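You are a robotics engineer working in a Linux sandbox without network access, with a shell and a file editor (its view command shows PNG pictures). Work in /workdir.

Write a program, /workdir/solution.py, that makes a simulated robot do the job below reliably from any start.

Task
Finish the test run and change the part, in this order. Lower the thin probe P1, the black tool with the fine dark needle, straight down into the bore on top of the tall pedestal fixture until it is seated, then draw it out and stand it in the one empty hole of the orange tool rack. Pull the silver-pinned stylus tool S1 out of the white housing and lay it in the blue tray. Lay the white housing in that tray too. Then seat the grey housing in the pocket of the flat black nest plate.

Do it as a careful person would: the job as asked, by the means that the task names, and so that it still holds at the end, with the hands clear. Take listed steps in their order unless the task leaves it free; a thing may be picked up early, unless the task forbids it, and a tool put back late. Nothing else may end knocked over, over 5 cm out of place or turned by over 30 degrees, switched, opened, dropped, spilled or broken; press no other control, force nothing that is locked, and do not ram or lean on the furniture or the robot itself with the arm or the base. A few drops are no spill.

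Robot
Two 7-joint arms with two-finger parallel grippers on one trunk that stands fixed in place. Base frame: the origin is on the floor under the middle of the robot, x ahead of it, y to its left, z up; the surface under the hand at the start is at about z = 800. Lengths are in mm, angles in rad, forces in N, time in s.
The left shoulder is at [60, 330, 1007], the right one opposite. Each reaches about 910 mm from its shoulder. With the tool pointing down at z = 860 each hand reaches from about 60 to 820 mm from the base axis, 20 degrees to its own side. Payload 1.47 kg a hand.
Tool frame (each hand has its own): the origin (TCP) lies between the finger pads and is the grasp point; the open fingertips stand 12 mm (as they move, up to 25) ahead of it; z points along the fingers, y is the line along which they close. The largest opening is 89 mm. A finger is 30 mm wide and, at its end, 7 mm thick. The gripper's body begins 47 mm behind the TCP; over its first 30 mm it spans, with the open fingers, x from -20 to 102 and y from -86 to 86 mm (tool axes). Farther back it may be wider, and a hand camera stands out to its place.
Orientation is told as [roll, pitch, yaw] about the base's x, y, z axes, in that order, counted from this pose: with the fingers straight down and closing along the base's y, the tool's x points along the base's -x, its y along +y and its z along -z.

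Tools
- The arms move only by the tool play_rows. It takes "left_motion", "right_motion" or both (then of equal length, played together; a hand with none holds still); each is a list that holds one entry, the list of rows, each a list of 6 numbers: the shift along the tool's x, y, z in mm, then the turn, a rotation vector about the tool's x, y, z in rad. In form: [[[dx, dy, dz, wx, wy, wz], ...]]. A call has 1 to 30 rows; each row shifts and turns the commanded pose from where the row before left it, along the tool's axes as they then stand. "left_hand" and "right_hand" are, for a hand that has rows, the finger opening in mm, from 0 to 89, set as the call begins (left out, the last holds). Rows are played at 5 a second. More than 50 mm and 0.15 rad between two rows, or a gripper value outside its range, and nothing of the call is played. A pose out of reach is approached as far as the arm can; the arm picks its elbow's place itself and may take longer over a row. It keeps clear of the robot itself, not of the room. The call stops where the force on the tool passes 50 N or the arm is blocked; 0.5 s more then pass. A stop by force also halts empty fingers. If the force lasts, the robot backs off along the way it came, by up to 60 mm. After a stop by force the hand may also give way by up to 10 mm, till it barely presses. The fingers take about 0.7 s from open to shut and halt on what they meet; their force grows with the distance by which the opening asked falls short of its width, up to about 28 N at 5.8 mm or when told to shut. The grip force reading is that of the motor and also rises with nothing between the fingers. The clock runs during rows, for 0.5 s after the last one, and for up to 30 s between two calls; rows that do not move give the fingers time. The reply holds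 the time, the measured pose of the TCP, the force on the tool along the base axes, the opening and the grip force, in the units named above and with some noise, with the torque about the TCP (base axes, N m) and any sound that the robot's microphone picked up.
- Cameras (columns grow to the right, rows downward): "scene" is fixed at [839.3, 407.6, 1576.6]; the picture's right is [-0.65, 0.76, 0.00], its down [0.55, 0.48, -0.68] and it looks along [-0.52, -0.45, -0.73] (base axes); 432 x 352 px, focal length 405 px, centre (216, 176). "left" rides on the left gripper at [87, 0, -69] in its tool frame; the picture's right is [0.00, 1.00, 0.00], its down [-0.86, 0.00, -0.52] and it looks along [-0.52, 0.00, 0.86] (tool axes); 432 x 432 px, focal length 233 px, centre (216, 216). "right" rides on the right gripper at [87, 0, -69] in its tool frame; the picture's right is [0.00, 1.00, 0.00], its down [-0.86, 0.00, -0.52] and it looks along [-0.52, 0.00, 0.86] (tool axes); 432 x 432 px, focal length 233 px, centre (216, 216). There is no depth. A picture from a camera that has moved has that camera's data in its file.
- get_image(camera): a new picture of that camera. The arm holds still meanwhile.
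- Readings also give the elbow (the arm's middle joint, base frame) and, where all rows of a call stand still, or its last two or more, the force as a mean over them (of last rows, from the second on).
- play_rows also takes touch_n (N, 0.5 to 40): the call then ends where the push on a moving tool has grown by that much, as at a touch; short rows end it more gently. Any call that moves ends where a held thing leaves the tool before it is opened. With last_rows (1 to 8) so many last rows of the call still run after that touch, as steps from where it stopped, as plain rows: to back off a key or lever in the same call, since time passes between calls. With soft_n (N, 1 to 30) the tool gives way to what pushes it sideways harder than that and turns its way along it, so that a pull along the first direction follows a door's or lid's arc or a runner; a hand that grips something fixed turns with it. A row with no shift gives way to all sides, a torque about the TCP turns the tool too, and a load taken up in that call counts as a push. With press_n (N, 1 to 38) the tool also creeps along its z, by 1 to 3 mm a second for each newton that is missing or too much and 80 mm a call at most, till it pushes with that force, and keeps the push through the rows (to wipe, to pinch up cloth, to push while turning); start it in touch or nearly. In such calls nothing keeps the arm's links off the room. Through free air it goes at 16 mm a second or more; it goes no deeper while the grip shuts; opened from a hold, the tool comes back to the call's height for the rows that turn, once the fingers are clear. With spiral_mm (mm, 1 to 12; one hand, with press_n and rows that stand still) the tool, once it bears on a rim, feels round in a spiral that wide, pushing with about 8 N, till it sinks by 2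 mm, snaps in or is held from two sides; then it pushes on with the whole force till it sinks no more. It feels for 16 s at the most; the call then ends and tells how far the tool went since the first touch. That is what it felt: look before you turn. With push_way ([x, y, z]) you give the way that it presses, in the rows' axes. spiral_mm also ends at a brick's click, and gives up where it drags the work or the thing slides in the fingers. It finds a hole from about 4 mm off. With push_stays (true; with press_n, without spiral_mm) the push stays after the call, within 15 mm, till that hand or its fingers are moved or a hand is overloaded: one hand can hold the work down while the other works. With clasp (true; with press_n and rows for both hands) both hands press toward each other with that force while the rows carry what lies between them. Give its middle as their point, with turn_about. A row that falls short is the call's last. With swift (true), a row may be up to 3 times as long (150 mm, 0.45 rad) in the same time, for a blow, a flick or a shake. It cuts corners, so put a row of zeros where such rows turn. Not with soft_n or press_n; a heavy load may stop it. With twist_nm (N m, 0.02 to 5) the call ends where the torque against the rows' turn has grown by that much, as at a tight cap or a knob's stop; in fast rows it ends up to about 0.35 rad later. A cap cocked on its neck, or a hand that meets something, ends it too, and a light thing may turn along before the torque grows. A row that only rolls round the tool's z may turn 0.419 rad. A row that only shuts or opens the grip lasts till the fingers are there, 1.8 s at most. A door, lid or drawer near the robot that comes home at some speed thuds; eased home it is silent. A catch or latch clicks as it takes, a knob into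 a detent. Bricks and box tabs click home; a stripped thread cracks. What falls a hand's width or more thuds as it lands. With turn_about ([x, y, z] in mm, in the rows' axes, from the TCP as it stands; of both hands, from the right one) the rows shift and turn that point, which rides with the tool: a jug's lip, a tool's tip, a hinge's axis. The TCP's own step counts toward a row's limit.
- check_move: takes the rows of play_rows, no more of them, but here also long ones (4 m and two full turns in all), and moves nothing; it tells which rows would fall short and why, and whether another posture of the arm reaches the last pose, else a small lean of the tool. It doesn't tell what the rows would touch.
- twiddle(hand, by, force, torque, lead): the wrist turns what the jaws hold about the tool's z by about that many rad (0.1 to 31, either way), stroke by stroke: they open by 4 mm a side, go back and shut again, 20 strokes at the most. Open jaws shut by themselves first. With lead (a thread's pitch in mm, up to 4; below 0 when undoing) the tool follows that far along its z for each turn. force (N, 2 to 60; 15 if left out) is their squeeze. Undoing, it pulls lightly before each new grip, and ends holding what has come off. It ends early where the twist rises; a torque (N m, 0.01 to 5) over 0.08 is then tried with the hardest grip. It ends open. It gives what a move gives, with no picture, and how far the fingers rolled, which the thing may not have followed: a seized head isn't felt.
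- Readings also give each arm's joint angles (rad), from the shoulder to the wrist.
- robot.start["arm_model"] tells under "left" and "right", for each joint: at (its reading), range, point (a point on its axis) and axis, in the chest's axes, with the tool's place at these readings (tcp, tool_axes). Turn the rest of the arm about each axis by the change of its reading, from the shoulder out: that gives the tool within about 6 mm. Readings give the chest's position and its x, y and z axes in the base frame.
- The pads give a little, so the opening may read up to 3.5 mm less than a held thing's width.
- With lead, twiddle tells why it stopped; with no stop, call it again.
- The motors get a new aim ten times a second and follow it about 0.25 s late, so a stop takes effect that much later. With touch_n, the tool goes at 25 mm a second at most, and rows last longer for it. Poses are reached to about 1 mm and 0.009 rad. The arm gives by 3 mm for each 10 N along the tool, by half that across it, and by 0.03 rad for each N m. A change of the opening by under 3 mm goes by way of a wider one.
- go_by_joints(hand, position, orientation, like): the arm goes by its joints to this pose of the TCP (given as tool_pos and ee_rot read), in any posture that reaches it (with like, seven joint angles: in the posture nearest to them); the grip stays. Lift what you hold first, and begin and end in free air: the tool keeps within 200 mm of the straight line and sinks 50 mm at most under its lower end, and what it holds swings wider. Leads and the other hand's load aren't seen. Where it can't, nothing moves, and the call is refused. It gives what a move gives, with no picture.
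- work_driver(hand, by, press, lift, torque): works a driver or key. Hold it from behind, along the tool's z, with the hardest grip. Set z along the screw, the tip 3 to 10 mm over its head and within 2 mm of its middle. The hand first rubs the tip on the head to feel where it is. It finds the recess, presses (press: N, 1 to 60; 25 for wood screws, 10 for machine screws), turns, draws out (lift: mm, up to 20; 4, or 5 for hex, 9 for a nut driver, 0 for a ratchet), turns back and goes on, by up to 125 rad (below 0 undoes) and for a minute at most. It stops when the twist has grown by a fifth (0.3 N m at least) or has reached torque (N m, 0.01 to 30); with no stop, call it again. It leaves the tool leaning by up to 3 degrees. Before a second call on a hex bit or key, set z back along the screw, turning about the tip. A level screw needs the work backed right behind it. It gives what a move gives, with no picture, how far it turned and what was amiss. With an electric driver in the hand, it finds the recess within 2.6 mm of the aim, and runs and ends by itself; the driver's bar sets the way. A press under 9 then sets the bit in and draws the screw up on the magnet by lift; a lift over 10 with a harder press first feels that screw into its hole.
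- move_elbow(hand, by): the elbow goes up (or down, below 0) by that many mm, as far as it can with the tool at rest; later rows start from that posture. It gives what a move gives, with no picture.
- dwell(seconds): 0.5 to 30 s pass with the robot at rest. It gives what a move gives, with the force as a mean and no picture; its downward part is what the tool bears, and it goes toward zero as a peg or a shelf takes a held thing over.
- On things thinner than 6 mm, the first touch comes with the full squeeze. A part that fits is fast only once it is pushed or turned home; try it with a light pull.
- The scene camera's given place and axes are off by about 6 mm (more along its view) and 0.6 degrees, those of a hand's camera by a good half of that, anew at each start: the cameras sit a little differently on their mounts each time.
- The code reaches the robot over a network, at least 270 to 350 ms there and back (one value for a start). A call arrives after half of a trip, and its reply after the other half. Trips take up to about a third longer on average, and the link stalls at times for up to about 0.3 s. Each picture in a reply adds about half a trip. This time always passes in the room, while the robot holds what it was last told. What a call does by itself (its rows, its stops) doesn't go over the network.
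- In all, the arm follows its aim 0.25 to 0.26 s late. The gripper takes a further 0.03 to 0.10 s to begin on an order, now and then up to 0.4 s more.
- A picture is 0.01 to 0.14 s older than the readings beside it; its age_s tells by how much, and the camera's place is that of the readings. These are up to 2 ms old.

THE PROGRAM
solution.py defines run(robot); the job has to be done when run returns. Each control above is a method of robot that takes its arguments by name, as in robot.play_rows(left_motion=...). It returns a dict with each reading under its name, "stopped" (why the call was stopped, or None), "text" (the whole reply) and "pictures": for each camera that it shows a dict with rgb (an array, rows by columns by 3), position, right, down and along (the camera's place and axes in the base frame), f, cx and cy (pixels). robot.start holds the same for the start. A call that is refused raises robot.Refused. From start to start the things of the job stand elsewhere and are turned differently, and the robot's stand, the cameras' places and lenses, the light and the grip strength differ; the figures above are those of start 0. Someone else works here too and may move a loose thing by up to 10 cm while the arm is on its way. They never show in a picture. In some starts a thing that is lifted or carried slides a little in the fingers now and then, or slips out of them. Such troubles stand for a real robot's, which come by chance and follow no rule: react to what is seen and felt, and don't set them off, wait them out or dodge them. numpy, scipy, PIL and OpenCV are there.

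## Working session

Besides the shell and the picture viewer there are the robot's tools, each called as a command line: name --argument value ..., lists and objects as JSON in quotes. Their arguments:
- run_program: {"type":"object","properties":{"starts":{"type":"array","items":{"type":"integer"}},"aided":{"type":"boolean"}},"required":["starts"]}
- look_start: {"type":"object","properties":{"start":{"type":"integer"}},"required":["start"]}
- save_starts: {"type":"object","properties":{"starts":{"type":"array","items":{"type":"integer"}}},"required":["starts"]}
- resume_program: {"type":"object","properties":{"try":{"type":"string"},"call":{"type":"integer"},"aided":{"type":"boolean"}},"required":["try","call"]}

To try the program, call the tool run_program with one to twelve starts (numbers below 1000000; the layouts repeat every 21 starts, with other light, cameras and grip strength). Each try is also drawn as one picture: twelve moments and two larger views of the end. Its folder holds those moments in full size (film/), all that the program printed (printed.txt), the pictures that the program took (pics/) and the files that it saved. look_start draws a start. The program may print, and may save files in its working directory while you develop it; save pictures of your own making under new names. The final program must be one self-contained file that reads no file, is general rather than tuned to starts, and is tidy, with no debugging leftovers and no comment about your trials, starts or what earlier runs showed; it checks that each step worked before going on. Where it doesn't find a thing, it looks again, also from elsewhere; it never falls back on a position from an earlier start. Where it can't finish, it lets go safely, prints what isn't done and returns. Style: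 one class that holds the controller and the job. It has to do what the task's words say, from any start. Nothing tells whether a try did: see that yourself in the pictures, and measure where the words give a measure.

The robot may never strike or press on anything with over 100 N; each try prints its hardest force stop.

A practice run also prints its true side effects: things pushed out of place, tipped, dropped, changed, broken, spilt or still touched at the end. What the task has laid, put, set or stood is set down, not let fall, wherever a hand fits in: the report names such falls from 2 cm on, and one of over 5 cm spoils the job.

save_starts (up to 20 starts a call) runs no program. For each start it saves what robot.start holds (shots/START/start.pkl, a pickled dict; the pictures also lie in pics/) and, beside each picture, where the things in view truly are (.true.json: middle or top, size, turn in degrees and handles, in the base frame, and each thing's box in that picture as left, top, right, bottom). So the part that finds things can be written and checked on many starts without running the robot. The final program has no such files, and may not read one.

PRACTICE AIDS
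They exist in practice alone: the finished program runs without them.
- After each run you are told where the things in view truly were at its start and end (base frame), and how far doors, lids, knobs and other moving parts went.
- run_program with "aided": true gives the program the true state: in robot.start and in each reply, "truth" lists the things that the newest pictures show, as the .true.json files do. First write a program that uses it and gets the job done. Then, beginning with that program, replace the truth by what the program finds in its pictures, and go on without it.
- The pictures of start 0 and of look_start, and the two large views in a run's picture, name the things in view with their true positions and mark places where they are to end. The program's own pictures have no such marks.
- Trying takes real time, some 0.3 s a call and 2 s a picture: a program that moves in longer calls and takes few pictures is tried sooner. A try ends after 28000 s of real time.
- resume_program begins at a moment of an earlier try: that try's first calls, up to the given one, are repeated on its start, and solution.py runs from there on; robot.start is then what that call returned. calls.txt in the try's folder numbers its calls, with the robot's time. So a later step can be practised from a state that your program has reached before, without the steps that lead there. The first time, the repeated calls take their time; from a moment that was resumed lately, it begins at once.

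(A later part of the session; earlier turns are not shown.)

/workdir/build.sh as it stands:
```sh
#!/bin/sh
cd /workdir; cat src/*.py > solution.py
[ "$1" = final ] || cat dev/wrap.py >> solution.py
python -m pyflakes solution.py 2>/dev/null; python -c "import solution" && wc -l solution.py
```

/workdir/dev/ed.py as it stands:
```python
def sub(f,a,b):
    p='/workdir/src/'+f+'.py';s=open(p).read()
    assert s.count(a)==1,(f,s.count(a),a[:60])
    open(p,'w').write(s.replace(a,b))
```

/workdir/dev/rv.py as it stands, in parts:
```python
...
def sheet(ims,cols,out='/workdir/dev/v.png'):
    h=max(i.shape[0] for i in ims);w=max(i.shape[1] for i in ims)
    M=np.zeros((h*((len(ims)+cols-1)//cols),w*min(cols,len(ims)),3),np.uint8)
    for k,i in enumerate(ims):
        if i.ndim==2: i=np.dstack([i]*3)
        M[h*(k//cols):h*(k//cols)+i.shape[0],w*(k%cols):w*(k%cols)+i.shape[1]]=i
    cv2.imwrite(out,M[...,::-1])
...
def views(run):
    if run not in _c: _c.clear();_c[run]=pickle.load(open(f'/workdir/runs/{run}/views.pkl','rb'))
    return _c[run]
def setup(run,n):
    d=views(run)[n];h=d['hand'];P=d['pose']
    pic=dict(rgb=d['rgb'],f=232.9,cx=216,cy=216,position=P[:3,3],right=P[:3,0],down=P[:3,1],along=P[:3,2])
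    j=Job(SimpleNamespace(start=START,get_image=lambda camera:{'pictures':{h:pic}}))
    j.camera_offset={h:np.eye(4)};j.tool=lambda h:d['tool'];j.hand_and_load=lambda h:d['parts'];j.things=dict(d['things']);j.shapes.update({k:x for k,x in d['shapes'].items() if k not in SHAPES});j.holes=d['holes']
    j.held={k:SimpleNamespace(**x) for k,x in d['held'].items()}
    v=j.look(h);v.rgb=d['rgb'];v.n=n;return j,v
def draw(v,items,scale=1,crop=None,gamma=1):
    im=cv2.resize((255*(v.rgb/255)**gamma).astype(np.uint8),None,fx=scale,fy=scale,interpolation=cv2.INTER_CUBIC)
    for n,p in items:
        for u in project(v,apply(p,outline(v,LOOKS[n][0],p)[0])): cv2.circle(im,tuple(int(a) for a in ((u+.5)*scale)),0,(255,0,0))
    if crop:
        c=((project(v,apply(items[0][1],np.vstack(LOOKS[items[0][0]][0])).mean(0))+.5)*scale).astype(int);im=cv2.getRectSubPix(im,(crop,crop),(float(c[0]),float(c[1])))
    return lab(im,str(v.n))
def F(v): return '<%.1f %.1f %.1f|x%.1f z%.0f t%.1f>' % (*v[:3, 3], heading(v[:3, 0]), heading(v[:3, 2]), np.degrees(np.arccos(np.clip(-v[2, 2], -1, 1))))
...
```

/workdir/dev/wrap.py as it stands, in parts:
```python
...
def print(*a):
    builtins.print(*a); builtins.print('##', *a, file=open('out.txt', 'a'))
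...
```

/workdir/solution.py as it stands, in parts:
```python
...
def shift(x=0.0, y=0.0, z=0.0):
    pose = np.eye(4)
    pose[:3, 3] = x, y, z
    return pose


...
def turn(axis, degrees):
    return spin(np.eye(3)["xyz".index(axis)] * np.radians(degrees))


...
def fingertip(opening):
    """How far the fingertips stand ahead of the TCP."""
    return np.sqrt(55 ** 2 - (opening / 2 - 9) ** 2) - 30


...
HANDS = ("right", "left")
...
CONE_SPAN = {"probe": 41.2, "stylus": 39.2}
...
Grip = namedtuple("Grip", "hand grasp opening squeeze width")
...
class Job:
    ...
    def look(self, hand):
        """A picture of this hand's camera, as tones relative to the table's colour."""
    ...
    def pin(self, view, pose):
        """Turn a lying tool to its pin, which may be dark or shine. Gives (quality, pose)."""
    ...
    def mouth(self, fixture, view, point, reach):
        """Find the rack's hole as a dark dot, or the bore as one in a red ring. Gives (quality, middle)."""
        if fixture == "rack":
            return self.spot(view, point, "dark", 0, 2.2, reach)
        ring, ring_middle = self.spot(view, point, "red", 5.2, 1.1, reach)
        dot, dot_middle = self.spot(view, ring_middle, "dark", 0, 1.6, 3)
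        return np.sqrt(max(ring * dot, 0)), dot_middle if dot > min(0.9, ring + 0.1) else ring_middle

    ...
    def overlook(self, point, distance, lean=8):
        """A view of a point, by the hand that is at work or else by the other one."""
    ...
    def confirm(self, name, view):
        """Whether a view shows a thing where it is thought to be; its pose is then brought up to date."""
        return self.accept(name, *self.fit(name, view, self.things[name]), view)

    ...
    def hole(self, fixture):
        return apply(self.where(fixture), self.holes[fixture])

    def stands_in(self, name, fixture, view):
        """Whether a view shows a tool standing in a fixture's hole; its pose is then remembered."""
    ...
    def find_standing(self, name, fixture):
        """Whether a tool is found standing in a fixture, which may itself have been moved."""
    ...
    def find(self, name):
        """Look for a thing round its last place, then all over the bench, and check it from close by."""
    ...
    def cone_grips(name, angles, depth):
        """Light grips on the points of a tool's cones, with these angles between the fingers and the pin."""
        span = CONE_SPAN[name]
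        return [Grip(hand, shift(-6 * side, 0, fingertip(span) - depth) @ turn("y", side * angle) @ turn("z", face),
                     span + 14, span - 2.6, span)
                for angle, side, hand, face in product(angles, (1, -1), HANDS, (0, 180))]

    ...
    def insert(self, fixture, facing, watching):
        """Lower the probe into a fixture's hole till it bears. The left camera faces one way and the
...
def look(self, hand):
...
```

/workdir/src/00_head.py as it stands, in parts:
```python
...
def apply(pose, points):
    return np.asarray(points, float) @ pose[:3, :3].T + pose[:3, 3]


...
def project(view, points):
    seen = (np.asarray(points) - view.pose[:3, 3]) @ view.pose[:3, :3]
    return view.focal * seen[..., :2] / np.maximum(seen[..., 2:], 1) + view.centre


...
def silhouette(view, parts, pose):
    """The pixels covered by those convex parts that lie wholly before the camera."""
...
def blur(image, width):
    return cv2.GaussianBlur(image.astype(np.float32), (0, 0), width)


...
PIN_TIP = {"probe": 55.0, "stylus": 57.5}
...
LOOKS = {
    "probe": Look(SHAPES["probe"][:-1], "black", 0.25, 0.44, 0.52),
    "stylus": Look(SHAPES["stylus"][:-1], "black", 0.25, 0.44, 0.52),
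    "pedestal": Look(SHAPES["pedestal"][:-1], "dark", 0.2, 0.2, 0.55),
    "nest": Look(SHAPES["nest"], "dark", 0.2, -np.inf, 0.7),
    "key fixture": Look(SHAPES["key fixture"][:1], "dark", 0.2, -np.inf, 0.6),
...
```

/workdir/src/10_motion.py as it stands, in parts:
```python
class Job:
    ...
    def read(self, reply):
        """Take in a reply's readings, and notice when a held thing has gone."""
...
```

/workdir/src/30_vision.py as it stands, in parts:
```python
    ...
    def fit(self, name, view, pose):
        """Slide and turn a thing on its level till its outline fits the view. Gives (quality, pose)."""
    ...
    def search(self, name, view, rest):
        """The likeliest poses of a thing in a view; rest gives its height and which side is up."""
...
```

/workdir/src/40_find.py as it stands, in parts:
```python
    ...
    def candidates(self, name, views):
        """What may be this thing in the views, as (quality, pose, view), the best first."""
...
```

```bash
cd /workdir && cat > /tmp/e.py <<'E'
import sys; sys.path.insert(0,'dev')
from ed import sub
sub('40_find','''        view = self.overlook(self.hole(fixture), 220, 42)
        if self.stands_in(name, fixture, view):
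            return True
        if self.confirm(fixture, view):
            return False
        self.find(fixture)
        return self.stands_in(name, fixture, self.overlook(self.hole(fixture), 220, 42))
''','''        for lean in (42, 28):
            view = self.overlook(self.hole(fixture), 220, lean)
            if self.stands_in(name, fixture, view):
                return True
            if not self.confirm(fixture, view):
                self.find(fixture)
        return False
''')
sub('60_job','''        self.lost["stylus"] = pose
        self.find("stylus")
''','''        if not self.find_standing("stylus", "white housing"):
            raise RuntimeError("the stylus is not seen in the white housing")
''')
sub('00_head','0.68, 0.78','0.72, 0.78')
sub('50_handle','''    def cone_grips(name, angles, depth):
        """Light grips on the points of a tool's cones, with these angles between the fingers and the pin."""
        span = CONE_SPAN[name]
        return [Grip(hand, shift(-6 * side, 0, fingertip(span) - depth) @ turn("y", side * angle) @ turn("z", face),
                     span + 14, span - 2.6, span)
                for angle, side, hand, face in product(angles, (1, -1), HANDS, (0, 180))]
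''','''    def cone_grips(name, holds):
        """Light grips on the points of a tool's cones. A hold gives the angle between the fingers and
        the pin, and how far the points are from the pads' middle line and from their ends."""
        span = CONE_SPAN[name]
        return [Grip(hand, shift(side * x, 0, fingertip(span) - depth) @ turn("y", side * angle) @ turn("z", face),
                     span + 14, span - 2.6, span)
                for (angle, x, depth), side, hand, face in product(holds, (1, -1), HANDS, (0, 180))]
''')
sub('50_handle','''self.cone_grips(name, (90, 65, 115, 155), 7)''','''self.cone_grips(name, [(90, 0, 7), (55, -6, 7), (125, 6, 7), (155, -6, 7)])''')
sub('60_job','''self.cone_grips("stylus", [50], 11)''','''self.cone_grips("stylus", [(50, -6, 11)])''')
E
python /tmp/e.py && ./build.sh && cat dev/stress.py >> solution.py; grep -h -B1 -A3 "confirm(stylus.*0.71 .*866.5" runs/0{22,23,29,30}_*/out.txt | cut -c1-150; sed -n '/drag_clear/,/close_on/p' runs/030_start14/out.txt | cut -c1-150; grep -h "confirm(pedestal\|confirm(rack" runs/0{22,23,29,30}_*/out.txt | awk '{print substr($2,9,1) $6}' | sort | tr '\n' ' '
```

```text
1266 solution.py
  327 pick(stylus)
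   343 confirm(stylus view33) -> True 0.71 <741.0 -142.1 866.5|x-118.8 z61 t0.0>
   348 confirm(stylus view34) -> False 0.58 <741.0 -142.1 866.5|x-118.8 z61 t0.0>
   348 find(stylus)
    356 stands_in(stylus white housing [view35]) -> True 0.97 <739.1 -143.9 866.5|x-173.2 z7 t0.0>
  617 drag_clear(stylus)
     640 line -> False err [ 0.8 -0.2  4. ] 0.1 F [0.5, -0.2, 0.7]
   640 sink -> False err [ 0.8 -0.6  1.1] F [0.5, -0.2, 0.7] low 820.86
   646 move_by(right [33.8  9.1  0. ] 1.20) -> True low 820.88
  648 pick(stylus)
   648 find(stylus)
       TRUE stylus tool [ 490. -189.  810.] [-141.0, 90, [800.0, 821.0]]
    658 candidates(stylus [view48]) -> [[0.93 <505.0 -207.0 810.0|x131.2 z131 t90.0> view48] [0.49 <161.2 -257.9 810.0|x-64.9 z-71 t90.0> view48]] 
    664 candidates(stylus [view49]) -> [[0.93 <504.7 -206.9 810.0|x129.4 z129 t90.0> view49]] 
   675 confirm(stylus view50) -> True 0.92 <504.4 -206.9 810.0|x129.1 z129 t90.0>
   684 sink -> True err [0.1 0.4 1.6] F [0.1, -0.2, 0.4] low 803.59
   686 settle -> True err [ 0.1  0.3 -0.2] 0.4 F [-0.2, -0.2, -0.1]
   688 close_on(stylus right <486.9 -184.9 826.7|x129.4 z103 t0.3>) -> None w 14.4 f 28.1 G <-28.2 0.0 16.6|x-180.0 z0 t90.2>
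p0.61 p0.64 p0.66 p0.67 p0.67 p0.68 p0.74 p0.74 p0.75 p0.75 p0.76 p0.76 p0.76 p0.77 p0.77 p0.78 p0.78 p0.78 p0.81 p0.86 r0.64 r0.71 r0.71 r0.72 r0.72 r0.72 r0.73 r0.74 r0.74 r0.75 r0.75 r0.75 r0.77 r0.79 r0.80 r0.81 r0.81 r0.81 
```

```bash
cd /workdir && cat > /tmp/e.py <<'E'
import sys; sys.path.insert(0,'dev')
from ed import sub
sub('00_head','0.72, 0.78','0.75, 0.78')
sub('60_job','''        if not self.confirm(fixture, self.look("left")):
''','''        view = self.look("left")
        if not self.confirm(fixture, view) and self.mouth(fixture, view, mouth, 3)[0] < 0.7:
''')
E
python /tmp/e.py && ./build.sh && cat dev/stress.py >> solution.py
```

```text
1267 solution.py
```

run_program --starts '[21,22,23,24,25,26]' --aided true

```text
start 21: the program ran to its end; ended at 1022 s after 571 calls; force stops 0; side effects: none; picture: runs/031_start21/film.png
truly, at the start (base frame, mm): thin probe tool middle [597.0, 17.0, 810.0], turned -164.0 degrees; pedestal fixture bore top [647.0, 91.0, 850.0], turned -90.0 degrees; left tool rack hole top [400.0, 254.0, 804.0], turned -90.0 degrees; stylus tool middle [689.0, -94.0, 843.0], turned -84.0 degrees; blue parts tray top [400.0, -180.0, 803.0], turned -90.0 degrees; reader housing middle [684.0, -77.0, 814.0], turned -90.0 degrees; reader housing middle [299.0, 135.0, 807.0], turned 172.0 degrees; nest plate pocket top [684.0, -77.0, 807.0], turned -90.0 degrees; parts tray middle [400.0, -180.0, 807.0], turned -90.0 degrees; stylus tool middle [400.0, 146.0, 838.0], turned -90.0 degrees; thick probe tool middle [400.0, 199.0, 837.0], turned -90.0 degrees; tool rack middle [400.0, 200.0, 820.0], turned -90.0 degrees
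truly, at the end (base frame, mm): thin probe tool middle [400.0, 255.0, 837.0], turned -45.0 degrees; pedestal fixture bore top [647.0, 92.0, 850.0], turned -90.0 degrees; left tool rack hole top [400.0, 255.0, 804.0], turned -90.0 degrees; stylus tool middle [399.0, -219.0, 814.0], turned 3.0 degrees; blue parts tray top [400.0, -180.0, 803.0], turned -90.0 degrees; reader housing middle [396.0, -143.0, 811.0], turned -89.0 degrees; reader housing middle [684.0, -77.0, 814.0], turned 90.0 degrees; nest plate pocket top [684.0, -77.0, 807.0], turned -90.0 degrees; memory card middle [268.0, -590.0, 820.0], turned -90.0 degrees; memory card middle [240.0, -590.0, 820.0], turned -90.0 degrees; thick probe tool middle [400.0, 200.0, 837.0], turned -90.0 degrees; memory card middle [212.0, -590.0, 820.0], turned -90.0 degrees; card stand middle [240.0, -590.0, 807.0], turned -90.0 degrees; tool rack middle [400.0, 201.0, 820.0], turned -90.0 degrees; stylus tool middle [400.0, 147.0, 838.0], turned -90.0 degrees; first block dowel pin middle [290.0, -700.0, 825.0], slid to 0.0 (shut 0.0, open 12.0)
truly, parts that move: slotted core turns from 0 (shut) to 90 (open) degrees: 0 at the start, 0 to 0 on the way, 0 at the end; first block dowel pin slides from 0 (shut) to 12 (open) mm: 0 at the start, 0 to 0 on the way, 0 at the end
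While standing P1 in the rack: the probe slipped out of the fingers
While standing P1 in the rack: the probe slipped out of the fingers
While standing P1 in the rack: the probe slipped out of the fingers
While laying stylus S1 in the tray: the stylus slipped out of the fingers
While laying the white housing in the tray: the white housing slipped out of the fingers
While seating the grey housing in the nest plate: the grey housing slipped out of the fingers
While seating the grey housing in the nest plate: the grey housing slipped out of the fingers
The job is done.

start 22: the program ran to its end; ended at 1067 s after 602 calls; force stops 0; side effects: none; picture: runs/031_start22/film.png
truly, at the start (base frame, mm): thin probe tool middle [647.0, 17.0, 810.0], turned -164.0 degrees; pedestal fixture bore top [697.0, 91.0, 850.0], turned -90.0 degrees; left tool rack hole top [450.0, 254.0, 804.0], turned -90.0 degrees; stylus tool middle [739.0, -94.0, 843.0], turned -84.0 degrees; blue parts tray top [450.0, -180.0, 803.0], turned -90.0 degrees; reader housing middle [734.0, -77.0, 814.0], turned -90.0 degrees; reader housing middle [350.0, 183.0, 807.0], turned -148.0 degrees; nest plate pocket top [734.0, -77.0, 807.0], turned -90.0 degrees; thick probe tool middle [450.0, 199.0, 837.0], turned -90.0 degrees; stylus tool middle [450.0, 146.0, 838.0], turned -90.0 degrees; tool rack middle [450.0, 200.0, 820.0], turned -90.0 degrees; parts tray middle [450.0, -180.0, 807.0], turned -90.0 degrees
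truly, at the end (base frame, mm): thin probe tool middle [450.0, 255.0, 837.0], turned 135.0 degrees; pedestal fixture bore top [697.0, 91.0, 850.0], turned -90.0 degrees; left tool rack hole top [450.0, 254.0, 804.0], turned -90.0 degrees; stylus tool middle [446.0, -219.0, 814.0], turned 179.0 degrees; blue parts tray top [447.0, -179.0, 803.0], turned -91.0 degrees; reader housing middle [447.0, -143.0, 811.0], turned -91.0 degrees; reader housing middle [734.0, -78.0, 814.0], turned -90.0 degrees; nest plate pocket top [734.0, -78.0, 807.0], turned -90.0 degrees; memory card middle [318.0, -590.0, 820.0], turned -90.0 degrees; memory card middle [290.0, -590.0, 820.0], turned -90.0 degrees; memory card middle [262.0, -590.0, 820.0], turned -90.0 degrees; card stand middle [290.0, -590.0, 807.0], turned -90.0 degrees; thick probe tool middle [450.0, 199.0, 837.0], turned -90.0 degrees; tool rack middle [450.0, 200.0, 820.0], turned -90.0 degrees; first block dowel pin middle [340.0, -700.0, 825.0], slid to 0.0 (shut 0.0, open 12.0); stylus tool middle [450.0, 146.0, 838.0], turned -90.0 degrees
truly, parts that move: slotted core turns from 0 (shut) to 90 (open) degrees: 0 at the start, 0 to 0 on the way, 0 at the end; tester power key slides from 0 (shut) to 2 (open) mm: -0 at the start, -0 to -0 on the way, -0 at the end; tester anvil slides from 0 (shut) to 5 (open) mm: -0 at the start, -0 to -0 on the way, -0 at the end; scale power key slides from 0 (shut) to 1 (open) mm: -0 at the start, -0 to -0 on the way, -0 at the end; first block dowel pin slides from 0 (shut) to 12 (open) mm: 0 at the start, 0 to 0 on the way, 0 at the end
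While seating probe P1 in the pedestal's bore: the probe is not in the right hand
While seating probe P1 in the pedestal's bore: the probe slipped out of the fingers
While standing P1 in the rack: the probe slipped out of the fingers
While standing P1 in the rack: the probe slipped out of the fingers
While laying stylus S1 in the tray: the stylus slipped out of the fingers
While laying the white housing in the tray: the white housing slipped out of the fingers
While seating the grey housing in the nest plate: the grey housing slipped out of the fingers
The job is done.

start 23: the program ran to its end; ended at 2086 s after 1122 calls; force stops 0; side effects: bush tray was pushed out of place; picture: runs/031_start23/film.png
truly, at the start (base frame, mm): thin probe tool middle [647.0, 67.0, 810.0], turned -164.0 degrees; pedestal fixture bore top [697.0, 141.0, 850.0], turned -90.0 degrees; left tool rack hole top [450.0, 304.0, 804.0], turned -90.0 degrees; stylus tool middle [739.0, -44.0, 843.0], turned -84.0 degrees; blue parts tray top [450.0, -130.0, 803.0], turned -90.0 degrees; reader housing middle [734.0, -28.0, 814.0], turned -90.0 degrees; reader housing middle [254.0, 164.0, 807.0], turned 134.0 degrees; nest plate pocket top [734.0, -28.0, 807.0], turned -90.0 degrees; stylus tool middle [450.0, 196.0, 838.0], turned -90.0 degrees; thick probe tool middle [450.0, 249.0, 837.0], turned -90.0 degrees; tool rack middle [450.0, 250.0, 820.0], turned -90.0 degrees; parts tray middle [450.0, -130.0, 807.0], turned -90.0 degrees; pedestal fixture middle [697.0, 141.0, 841.0], turned -90.0 degrees
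truly, at the end (base frame, mm): thin probe tool middle [450.0, 304.0, 837.0], turned -45.0 degrees; pedestal fixture bore top [697.0, 141.0, 850.0], turned -90.0 degrees; left tool rack hole top [449.0, 304.0, 804.0], turned -90.0 degrees; stylus tool middle [486.0, -73.0, 814.0], turned -163.0 degrees; blue parts tray top [504.0, -52.0, 803.0], turned -90.0 degrees; reader housing middle [500.0, -1.0, 811.0], turned -90.0 degrees; reader housing middle [254.0, 164.0, 807.0], turned 134.0 degrees; nest plate pocket top [734.0, -28.0, 807.0], turned -90.0 degrees; memory card middle [318.0, -540.0, 820.0], turned -90.0 degrees; memory card middle [290.0, -540.0, 820.0], turned -90.0 degrees; memory card middle [262.0, -540.0, 820.0], turned -90.0 degrees; card stand middle [290.0, -540.0, 807.0], turned -90.0 degrees; thick probe tool middle [450.0, 249.0, 837.0], turned -90.0 degrees; tool rack middle [449.0, 250.0, 820.0], turned -90.0 degrees; first block dowel pin middle [340.0, -650.0, 825.0], slid to 0.0 (shut 0.0, open 12.0); stylus tool middle [450.0, 196.0, 838.0], turned -90.0 degrees
truly, parts that move: slotted core turns from 0 (shut) to 90 (open) degrees: 0 at the start, 0 to 0 on the way, 0 at the end; first block dowel pin slides from 0 (shut) to 12 (open) mm: 0 at the start, 0 to 0 on the way, 0 at the end; tester power key slides from 0 (shut) to 2 (open) mm: -0 at the start, -0 to -0 on the way, -0 at the end; tester anvil slides from 0 (shut) to 5 (open) mm: -0 at the start, -0 to -0 on the way, -0 at the end
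While seating probe P1 in the pedestal's bore: the probe slipped out of the fingers
While seating probe P1 in the pedestal's bore: the probe slipped out of the fingers
While laying stylus S1 in the tray: the stylus slipped out of the fingers
While laying the white housing in the tray: the white housing slipped out of the fingers
While laying the white housing in the tray: the tray is not found
While laying the white housing in the tray: the tray is not found
While laying the white housing in the tray: the tray is not found
While laying the white housing in the tray: the tray is not found
While laying the white housing in the tray: the tray is not found
While laying the white housing in the tray: the tray is not found
While laying the white housing in the tray: the tray is not found
While laying the white housing in the tray: the tray is not found
While laying the white housing in the tray: the tray is not found
Not done: laying the white housing in the tray; seating the grey housing in the nest plate

start 24: the program ran to its end; ended at 784 s after 446 calls; force stops 0; side effects: none; picture: runs/031_start24/film.png
truly, at the start (base frame, mm): thin probe tool middle [647.0, 17.0, 810.0], turned -164.0 degrees; pedestal fixture bore top [697.0, 91.0, 850.0], turned -90.0 degrees; left tool rack hole top [450.0, 254.0, 804.0], turned -90.0 degrees; stylus tool middle [739.0, -94.0, 843.0], turned -84.0 degrees; blue parts tray top [450.0, -180.0, 803.0], turned -90.0 degrees; reader housing middle [734.0, -78.0, 814.0], turned -90.0 degrees; reader housing middle [352.0, -53.0, 807.0], turned -114.0 degrees; nest plate pocket top [734.0, -78.0, 807.0], turned -90.0 degrees; stylus tool middle [450.0, 146.0, 838.0], turned -90.0 degrees; parts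 tray middle [450.0, -180.0, 807.0], turned -90.0 degrees; thick probe tool middle [450.0, 199.0, 837.0], turned -90.0 degrees; tool rack middle [450.0, 200.0, 820.0], turned -90.0 degrees; pedestal fixture middle [697.0, 91.0, 841.0], turned -90.0 degrees; nest plate middle [734.0, -78.0, 805.0], turned -90.0 degrees
truly, at the end (base frame, mm): thin probe tool middle [450.0, 255.0, 837.0], turned 135.0 degrees; pedestal fixture bore top [697.0, 91.0, 850.0], turned -90.0 degrees; left tool rack hole top [450.0, 254.0, 804.0], turned -90.0 degrees; stylus tool middle [450.0, -223.0, 814.0], turned -179.0 degrees; blue parts tray top [450.0, -180.0, 803.0], turned -90.0 degrees; reader housing middle [451.0, -143.0, 811.0], turned -91.0 degrees; reader housing middle [735.0, -78.0, 814.0], turned -90.0 degrees; nest plate pocket top [734.0, -78.0, 807.0], turned -90.0 degrees; memory card middle [318.0, -590.0, 820.0], turned -90.0 degrees; memory card middle [290.0, -590.0, 820.0], turned -90.0 degrees; memory card middle [262.0, -590.0, 820.0], turned -90.0 degrees; card stand middle [290.0, -590.0, 807.0], turned -90.0 degrees; thick probe tool middle [450.0, 199.0, 837.0], turned -90.0 degrees; tool rack middle [450.0, 200.0, 820.0], turned -90.0 degrees; first block dowel pin middle [340.0, -700.0, 825.0], slid to 0.0 (shut 0.0, open 12.0); stylus tool middle [450.0, 146.0, 838.0], turned -90.0 degrees
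truly, parts that move: slotted core turns from 0 (shut) to 90 (open) degrees: 0 at the start, 0 to 0 on the way, 0 at the end; first block dowel pin slides from 0 (shut) to 12 (open) mm: 0 at the start, 0 to 0 on the way, 0 at the end
While seating probe P1 in the pedestal's bore: the probe slipped out of the fingers
While seating probe P1 in the pedestal's bore: the probe slipped out of the fingers
While laying the white housing in the tray: the white housing slipped out of the fingers
While laying the white housing in the tray: the white housing slipped out of the fingers
While seating the grey housing in the nest plate: the grey housing is not in the right hand
The job is done.

start 25: the program ran to its end; ended at 922 s after 531 calls; force stops 0; side effects: none; picture: runs/031_start25/film.png
truly, at the start (base frame, mm): thin probe tool middle [597.0, -33.0, 810.0], turned -164.0 degrees; pedestal fixture bore top [647.0, 41.0, 850.0], turned -90.0 degrees; left tool rack hole top [400.0, 204.0, 804.0], turned -90.0 degrees; stylus tool middle [689.0, -144.0, 843.0], turned -84.0 degrees; blue parts tray top [400.0, -230.0, 803.0], turned -90.0 degrees; reader housing middle [684.0, -128.0, 814.0], turned -90.0 degrees; reader housing middle [261.0, 45.0, 807.0], turned -135.0 degrees; nest plate pocket top [684.0, -128.0, 807.0], turned -90.0 degrees; thick probe tool middle [400.0, 149.0, 837.0], turned -90.0 degrees; stylus tool middle [400.0, 96.0, 838.0], turned -90.0 degrees; tool rack middle [400.0, 150.0, 820.0], turned -90.0 degrees; parts tray middle [400.0, -230.0, 807.0], turned -90.0 degrees; pedestal fixture middle [647.0, 41.0, 841.0], turned -90.0 degrees; key tool middle [700.0, 244.0, 850.0], turned -90.0 degrees
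truly, at the end (base frame, mm): thin probe tool middle [400.0, 203.0, 837.0], turned 135.0 degrees; pedestal fixture bore top [646.0, 42.0, 850.0], turned -90.0 degrees; left tool rack hole top [400.0, 204.0, 804.0], turned -90.0 degrees; stylus tool middle [399.0, -272.0, 814.0], turned 0.0 degrees; blue parts tray top [400.0, -230.0, 803.0], turned -90.0 degrees; reader housing middle [399.0, -192.0, 811.0], turned -90.0 degrees; reader housing middle [685.0, -126.0, 814.0], turned -90.0 degrees; nest plate pocket top [685.0, -127.0, 807.0], turned -90.0 degrees; memory card middle [268.0, -640.0, 820.0], turned -90.0 degrees; parts tray middle [400.0, -230.0, 807.0], turned -90.0 degrees; memory card middle [240.0, -640.0, 820.0], turned -90.0 degrees; memory card middle [212.0, -640.0, 820.0], turned -90.0 degrees; card stand middle [240.0, -640.0, 807.0], turned -90.0 degrees; thick probe tool middle [400.0, 149.0, 837.0], turned -90.0 degrees; check weight middle [260.0, 710.0, 835.0], turned -90.0 degrees; tool rack middle [400.0, 150.0, 820.0], turned -90.0 degrees
truly, parts that move: slotted core turns from 0 (shut) to 90 (open) degrees: 0 at the start, 0 to 0 on the way, 0 at the end; scale power key slides from 0 (shut) to 1 (open) mm: -0 at the start, -0 to -0 on the way, -0 at the end
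While seating probe P1 in the pedestal's bore: the probe slipped out of the fingers
While seating probe P1 in the pedestal's bore: the probe slipped out of the fingers
While seating probe P1 in the pedestal's bore: the probe slipped out of the fingers
While seating probe P1 in the pedestal's bore: the probe slipped out of the fingers
While laying stylus S1 in the tray: the stylus slipped out of the fingers
While laying the white housing in the tray: the white housing slipped out of the fingers
While laying the white housing in the tray: the white housing slipped out of the fingers
While seating the grey housing in the nest plate: the grey housing slipped out of the fingers
The job is done.

start 26: the program ran to its end; ended at 1703 s after 831 calls; force stops 0; side effects: none; picture: runs/031_start26/film.png
truly, at the start (base frame, mm): thin probe tool middle [647.0, -33.0, 810.0], turned -164.0 degrees; pedestal fixture bore top [697.0, 41.0, 850.0], turned -90.0 degrees; left tool rack hole top [450.0, 204.0, 804.0], turned -90.0 degrees; stylus tool middle [739.0, -144.0, 843.0], turned -84.0 degrees; blue parts tray top [450.0, -230.0, 803.0], turned -90.0 degrees; reader housing middle [734.0, -128.0, 814.0], turned -90.0 degrees; reader housing middle [259.0, -182.0, 807.0], turned 9.0 degrees; nest plate pocket top [734.0, -128.0, 807.0], turned -90.0 degrees; thick probe tool middle [450.0, 149.0, 837.0], turned -90.0 degrees; stylus tool middle [450.0, 96.0, 838.0], turned -90.0 degrees; parts tray middle [450.0, -230.0, 807.0], turned -90.0 degrees; tool rack middle [450.0, 150.0, 820.0], turned -90.0 degrees; memory card middle [318.0, -640.0, 820.0], turned -90.0 degrees; memory card middle [290.0, -640.0, 820.0], turned -90.0 degrees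; card stand middle [290.0, -640.0, 807.0], turned -90.0 degrees; memory card middle [262.0, -640.0, 820.0], turned -90.0 degrees
truly, at the end (base frame, mm): thin probe tool middle [451.0, 205.0, 837.0], turned -46.0 degrees; pedestal fixture bore top [696.0, 41.0, 850.0], turned -90.0 degrees; left tool rack hole top [450.0, 204.0, 804.0], turned -90.0 degrees; stylus tool middle [483.0, -253.0, 822.0], turned -107.0 degrees; blue parts tray top [450.0, -230.0, 803.0], turned -90.0 degrees; reader housing middle [734.0, -128.0, 814.0], turned -90.0 degrees; reader housing middle [259.0, -182.0, 807.0], turned 9.0 degrees; nest plate pocket top [734.0, -128.0, 807.0], turned -90.0 degrees; memory card middle [318.0, -640.0, 820.0], turned -90.0 degrees; memory card middle [290.0, -640.0, 820.0], turned -90.0 degrees; memory card middle [262.0, -640.0, 820.0], turned -90.0 degrees; card stand middle [290.0, -640.0, 807.0], turned -90.0 degrees; parts tray middle [450.0, -230.0, 807.0], turned -90.0 degrees; thick probe tool middle [450.0, 149.0, 837.0], turned -90.0 degrees; tool rack middle [450.0, 150.0, 820.0], turned -90.0 degrees; stylus tool middle [450.0, 96.0, 838.0], turned -90.0 degrees
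truly, parts that move: slotted core turns from 0 (shut) to 90 (open) degrees: 0 at the start, 0 to 0 on the way, 0 at the end; first block dowel pin slides from 0 (shut) to 12 (open) mm: 0 at the start, 0 to 0 on the way, 0 at the end
While seating probe P1 in the pedestal's bore: the probe is not in the right hand
While seating probe P1 in the pedestal's bore: the probe slipped out of the fingers
While laying stylus S1 in the tray: the stylus slipped out of the fingers
While laying stylus S1 in the tray: the stylus is not found
While laying stylus S1 in the tray: the stylus is not found
While laying stylus S1 in the tray: the stylus is not found
While laying stylus S1 in the tray: the stylus is not found
While laying stylus S1 in the tray: the stylus is not found
While laying stylus S1 in the tray: the stylus is not found
While laying stylus S1 in the tray: the stylus is not found
While laying stylus S1 in the tray: the stylus is not found
While laying stylus S1 in the tray: the stylus is not found
Not done: laying stylus S1 in the tray; laying the white housing in the tray; seating the grey housing in the nest plate
```

```bash
cd /workdir && sed -n '/lay_white/,$p' runs/031_start23/out.txt | grep -v "settle -> True" | sed 's/^ *//' | cut -c1-190 | head -32; echo; sed -n '/lay_stylus/,$p' runs/031_start26/out.txt | grep -v "settle -> True" | sed 's/^ *//' | cut -c1-190 | sed -n 7,30p
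```

```text
570 lay_white_housing()
570 pick(white housing)
579 confirm(white housing view46) -> True 1.00 <734.3 -28.1 807.0|x90.1 z0 t180.0>
588 sink -> True err [-0.4  0.3  2.7] F [-0.1, -0.1, -0.4] low 817.21
592 close_on(white housing right <730.9 -28.1 833.4|x0.2 z0 t8.0>) -> None w 62.0 f 27.7 G <-0.3 0.0 26.6|x-90.0 z-0 t8.0>
594 pick -> right 
594 put(right tray)
FORCED DROP white housing <469.0 -85.4 847.9|x89.8 z51 t179.6>
! glide the white housing slipped out of the fingers w 0.0 42.4
## While laying the white housing in the tray: the white housing slipped out of the fingers
601 lay_white_housing()
601 pick(white housing)
601 find(white housing)
TRUE reader housing [441. -86. 811.] [-86.0, 0, [804.0, 818.0]]
608 candidates(white housing [view47]) -> [[1.00 <440.8 -86.4 803.5|x94.0 z0 t180.0> view47]] 
613 candidates(white housing [view48]) -> [[1.00 <441.0 -86.4 803.5|x94.3 z0 t180.0> view48]] 
613 pick(white housing)
613 drag_clear(white housing)
634 line -> False err [ 0.1 -0.1  2.2] 0.0 F [-0.1, 0.2, 0.3]
634 sink -> False err [ 0.1 -0.4 -0.9] F [-0.1, 0.2, 0.3] low 816.80
641 move_by(right [17.5 30.3  0. ] 1.20) -> True low 816.60
643 pick(white housing)
643 find(white housing)
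TRUE stylus tool [ 458. -144.  814.] [177.0, 90, [804.0, 825.0]]
TRUE reader housing [457. -55. 811.] [-86.0, 0, [804.0, 818.0]]
653 candidates(white housing [view49]) -> [[1.00 <457.0 -55.2 803.5|x94.3 z0 t180.0> view49]] 
657 candidates(white housing [view50]) -> [[1.00 <457.3 -54.7 800.0|x94.4 z0 t180.0> view50]] 
665 confirm(white housing view51) -> True 1.00 <456.6 -55.2 800.0|x94.3 z0 t180.0>
675 sink -> True err [-0.2  1.4  2. ] F [0.0, 0.6, -0.4] low 809.70
683 close_on(white housing right <451.5 -55.9 828.4|x4.3 z4 t16.0>) -> None w 64.7 f 27.7 G <-2.8 0.0 28.7|x-90.0 z0 t16.0>
684 pick -> right 
684 put(right tray)

432 put(right tray)
FORCED DROP stylus <496.9 -290.8 863.7|x133.7 z98 t69.9>
! glide the stylus slipped out of the fingers w 36.6 42.4
## While laying stylus S1 in the tray: the stylus slipped out of the fingers
439 lay_stylus()
439 find(stylus)
TRUE stylus tool [ 483. -253.  822.] [-107.0, 103, [804.0, 840.0]]
447 candidates(stylus [view37]) -> [] 
447 survey()
478 survey -> [view38 view39] 
478 candidates(stylus [view38 view39]) -> [[0.91 <462.6 -246.5 813.5|x-17.9 z-18 t90.0> view38] [0.46 <209.2 385.1 810.0|x119.5 z115 t90.0> view40]] 
489 candidates(stylus [view42]) -> [] 
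499 candidates(stylus [view43]) -> [] 
499 survey(90 300)
508 swing(right <530.0 -300.0 1140.0|x180.0 z180 t15.0>) -> False 
526 swing(left <530.0 300.0 1140.0|x180.0 z180 t15.0>) -> False 
539 survey -> [view44 view45] 
539 candidates(stylus [view44 view45]) -> [[0.82 <461.5 -245.1 813.5|x-15.6 z-16 t90.0> view45] [0.50 <887.1 450.4 810.7|x76.5 z0 t180.0> view46]] 
550 candidates(stylus [view48]) -> [] 
558 candidates(stylus [view49]) -> [[0.48 <842.0 364.9 810.7|x1.7 z0 t180.0> view49]] 
! find the stylus is not found w 88.4 88.0
## While laying stylus S1 in the tray: the stylus is not found
558 lay_stylus()
558 find(stylus)
```

```bash
cd /workdir && sed -n '/lay_white/,$p' runs/031_start23/out.txt | grep -v "settle -> True" | sed 's/^ *//' | cut -c1-190 | sed -n 33,48p;  python dev/rv.py 031_start23:48,51,52,53 031_start26:37,38,42,43
```

```text
688 confirm(tray view52) -> False 0.00 <443.0 -134.1 800.0|x89.5 z0 t180.0>
688 find(tray)
693 candidates(tray [view53]) -> [[0.62 <373.3 -152.9 800.0|x118.2 z0 t180.0> view53]] 
700 candidates(tray [view54]) -> [] 
700 survey()
736 survey -> [view55 view56] 
736 candidates(tray [view55 view56]) -> [[0.62 <484.3 -227.7 800.0|x91.3 z0 t180.0> view55] [0.62 <566.4 -124.8 800.0|x91.0 z0 t180.0> view56]] 
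746 candidates(tray [view59]) -> [] 
752 candidates(tray [view60]) -> [] 
758 candidates(tray [view61]) -> [] 
758 survey(90 300)
786 swing(left <530.0 300.0 1140.0|x180.0 z180 t15.0>) -> False 
800 survey -> [view62 view63] 
800 candidates(tray [view62 view63]) -> [[0.63 <475.6 -254.8 800.0|x91.9 z0 t180.0> view63] [0.62 <572.7 -356.0 800.0|x90.9 z0 t180.0> view62]] 
809 candidates(tray [view66]) -> [] 
816 candidates(tray [view67]) -> [] 
```

View /workdir/dev/v.png

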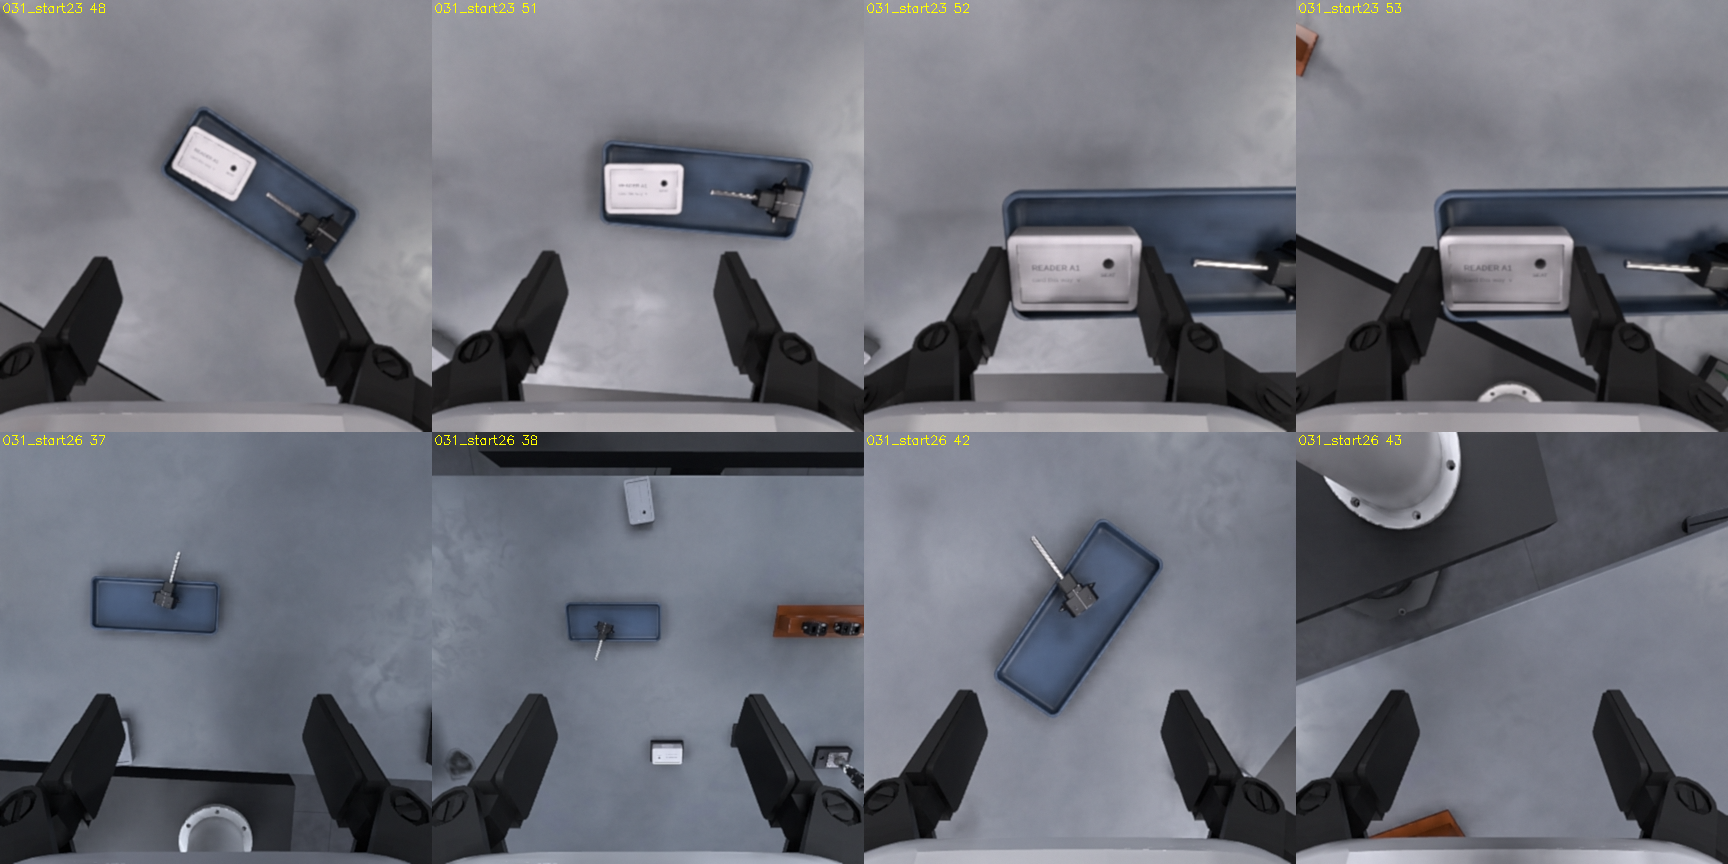

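```bash
cd /workdir && cat > dev/t14.py <<'E'
import sys; sys.path.insert(0,'/workdir/dev')
from rv import *
import re
from multiprocessing import Pool
for n in PIN_TIP: LOOKS[n]=LOOKS[n]._replace(inside=0.0)
def one(run):
    out=[]
    for name,n in sorted(set(re.findall(r'candidates\((probe|stylus) \[view(\d+)\]',open(f'/workdir/runs/{run}/out.txt').read())),key=lambda a:int(a[1]))[:14]:
        j,v=setup(run,int(n));T=views(run)[int(n)]['truth']
        tr=[t for t in T if t['name']=={'probe':'thin probe tool','stylus':'stylus tool'}[name] and t['centre'][2]<836]
        for q,p,_ in j.candidates(name,[v]):
            good=any(norm(apply(p,(0,0,23))[:2]-t['centre'][:2])<7 for t in tr)
            ins=blur(v.tones['black'],.6)[silhouette(v,LOOKS[name].parts,p)>0]
            out.append((good,run,int(n),name,p[2,2]>.5,q,np.quantile(ins,.35),np.quantile(ins,.85),j.pin(v,p)[0] if p[2,2]<.5 else -1,draw(v,[(name,p)],2,130)))
    return out
if __name__=='__main__':
    runs=sorted(os.path.basename(f) for f in glob.glob('/workdir/runs/03[01]_*') if '030_start21' not in f)
    R=sum(Pool(2).map(one,runs),[]);pickle.dump(R,open('/tmp/R.pkl','wb'))
    G=sorted([r for r in R if r[0]],key=lambda r:r[6]);B=sorted([r for r in R if not r[0]],key=lambda r:-r[5])
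    print(len(G),len(B))
    print(np.array([r[5:9] for r in G[:14]]).T);print(np.array([r[5:9] for r in sorted(G,key=lambda r:r[5])[:14]]).T);print(np.array([r[5:9] for r in B[:26]]).T)
    sheet([r[9] for r in G[:10]+B[:20]],10)
E
OMP_NUM_THREADS=1 python dev/t14.py
```

```text
98 51
[[ 0.79  0.62  0.65  0.65  0.72  0.81  0.89  0.72  0.64  0.7   0.79  0.78  0.7   0.73]
 [ 0.28  0.41  0.42  0.48  0.51  0.56  0.56  0.57  0.57  0.59  0.6   0.61  0.61  0.62]
 [ 0.71  1.    0.93  1.09  0.79  1.04  0.97  0.98  1.15  1.    1.06  1.09  1.06  1.01]
 [ 0.99 -1.   -1.   -1.    1.    1.    1.    0.53 -1.    0.68  1.    0.99 -1.    0.92]]
[[ 0.62  0.64  0.64  0.64  0.65  0.65  0.66  0.67  0.67  0.7   0.7   0.7   0.71  0.71]
 [ 0.41  0.57  0.64  0.64  0.48  0.42  0.66  0.76  0.64  0.67  0.59  0.61  0.7   0.82]
 [ 1.    1.15  1.13  1.16  1.09  0.93  1.07  1.14  1.16  1.11  1.    1.06  0.95  1.17]
 [-1.   -1.   -1.   -1.   -1.   -1.    0.83  1.   -1.    0.54  0.68 -1.    1.    0.65]]
[[ 0.56  0.56  0.55  0.54  0.54  0.53  0.51  0.51  0.51  0.5   0.5   0.5   0.5   0.5   0.49  0.49  0.49  0.49  0.49  0.49  0.48  0.48  0.48  0.48  0.48  0.48]
 [ 0.44  0.49  0.19  0.45  0.07  0.3   0.02  0.01  0.46  0.04  0.09  0.35  0.11  0.16  0.09  0.48  0.47  0.67  0.47  0.13  0.05  0.14  0.09  0.11  0.02  0.2 ]
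 [ 0.91  0.94  0.28  0.61  0.43  0.78  0.38  0.41  0.65  0.41  0.49  0.73  0.42  0.27  0.5   0.65  0.66  0.79  0.66  0.46  0.39  0.25  0.49  0.45  0.11  0.5 ]
 [-1.   -1.   -1.    0.86 -1.   -1.   -1.   -1.    0.77 -1.   -1.   -1.   -1.   -1.   -1.   -1.    0.78 -1.    0.74 -1.   -1.   -1.   -1.   -1.   -1.   -1.  ]]
```

View /workdir/dev/v.png

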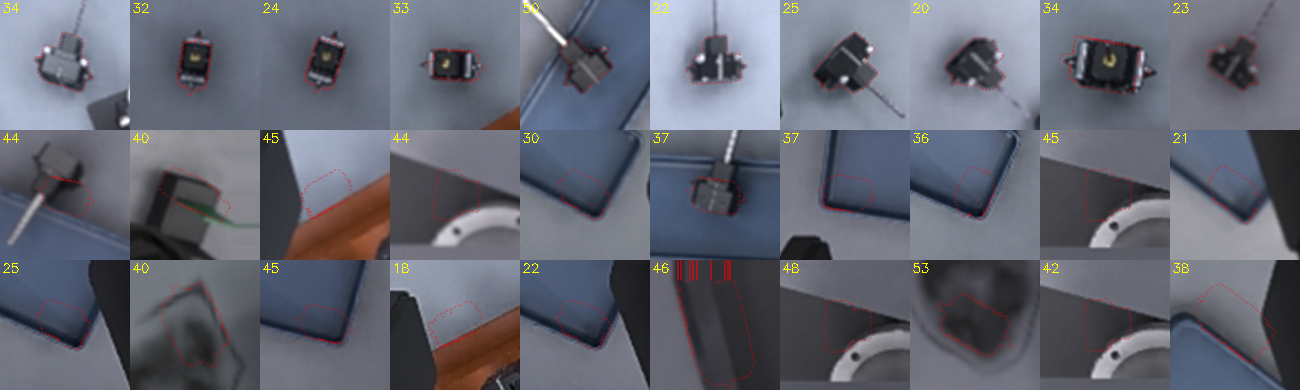

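```bash
cd /workdir && cat > /tmp/a.py <<'E'
import sys; sys.path.insert(0,'/workdir/dev')
from rv import *
for n in PIN_TIP: LOOKS[n]=LOOKS[n]._replace(inside=0.0)
ims=[]
for n in (37,42,48):
    j,v=setup('031_start26',n)
    S=j.search('stylus',v,shift(z=810)@turn('y',90))
    print(n,[(i,F(s)) for i,s in enumerate(S) if norm(s[:2,3]-(462,-246))<25])
    for z,t in((813.5,0),(817,13)):
        q,p=j.fit('stylus',v,shift(461,-246,z)@turn('z',-17)@turn('y',90-t));print(q,F(p),j.pin(v,p)[0]);ims.append(draw(v,[('stylus',p)],4,260))
    c=project(v,p[:3,3]);ims.append(cv2.resize(cv2.getRectSubPix((v.tones['black'].clip(-.6,1)*150+100).astype(np.uint8),(65,65),tuple(c)),(260,260)))
sheet(ims,3)
E
python /tmp/a.py
```

```text
37 [(1, '<467.5 -242.5 810.0|x-130.0 z-130 t90.0>')]
0.7646462321281433 <462.0 -244.6 813.5|x-14.3 z-14 t90.0> 1.0
0.8753791451454163 <461.9 -245.5 817.0|x-17.6 z-18 t103.0> 1.0
42 [(10, '<462.5 -245.0 810.0|x20.0 z20 t90.0>'), (11, '<465.0 -250.0 810.0|x100.0 z100 t90.0>'), (12, '<455.0 -240.0 810.0|x-90.0 z-90 t90.0>'), (13, '<475.0 -252.5 810.0|x-160.0 z-160 t90.0>')]
0.6564777632444248 <461.0 -246.7 813.5|x-20.8 z-20 t90.0> 1.0
0.7027512192726135 <461.5 -246.3 817.0|x-17.4 z-17 t103.0> 1.0
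48 [(11, '<462.5 -245.0 810.0|x20.0 z20 t90.0>'), (12, '<465.0 -250.0 810.0|x100.0 z100 t90.0>'), (13, '<467.5 -247.5 810.0|x-140.0 z-140 t90.0>')]
0.6126585006713867 <461.2 -246.6 813.5|x-18.6 z-19 t90.0> 1.0
0.7055408954620361 <461.4 -246.4 817.0|x-17.3 z-17 t103.0> 1.0
```

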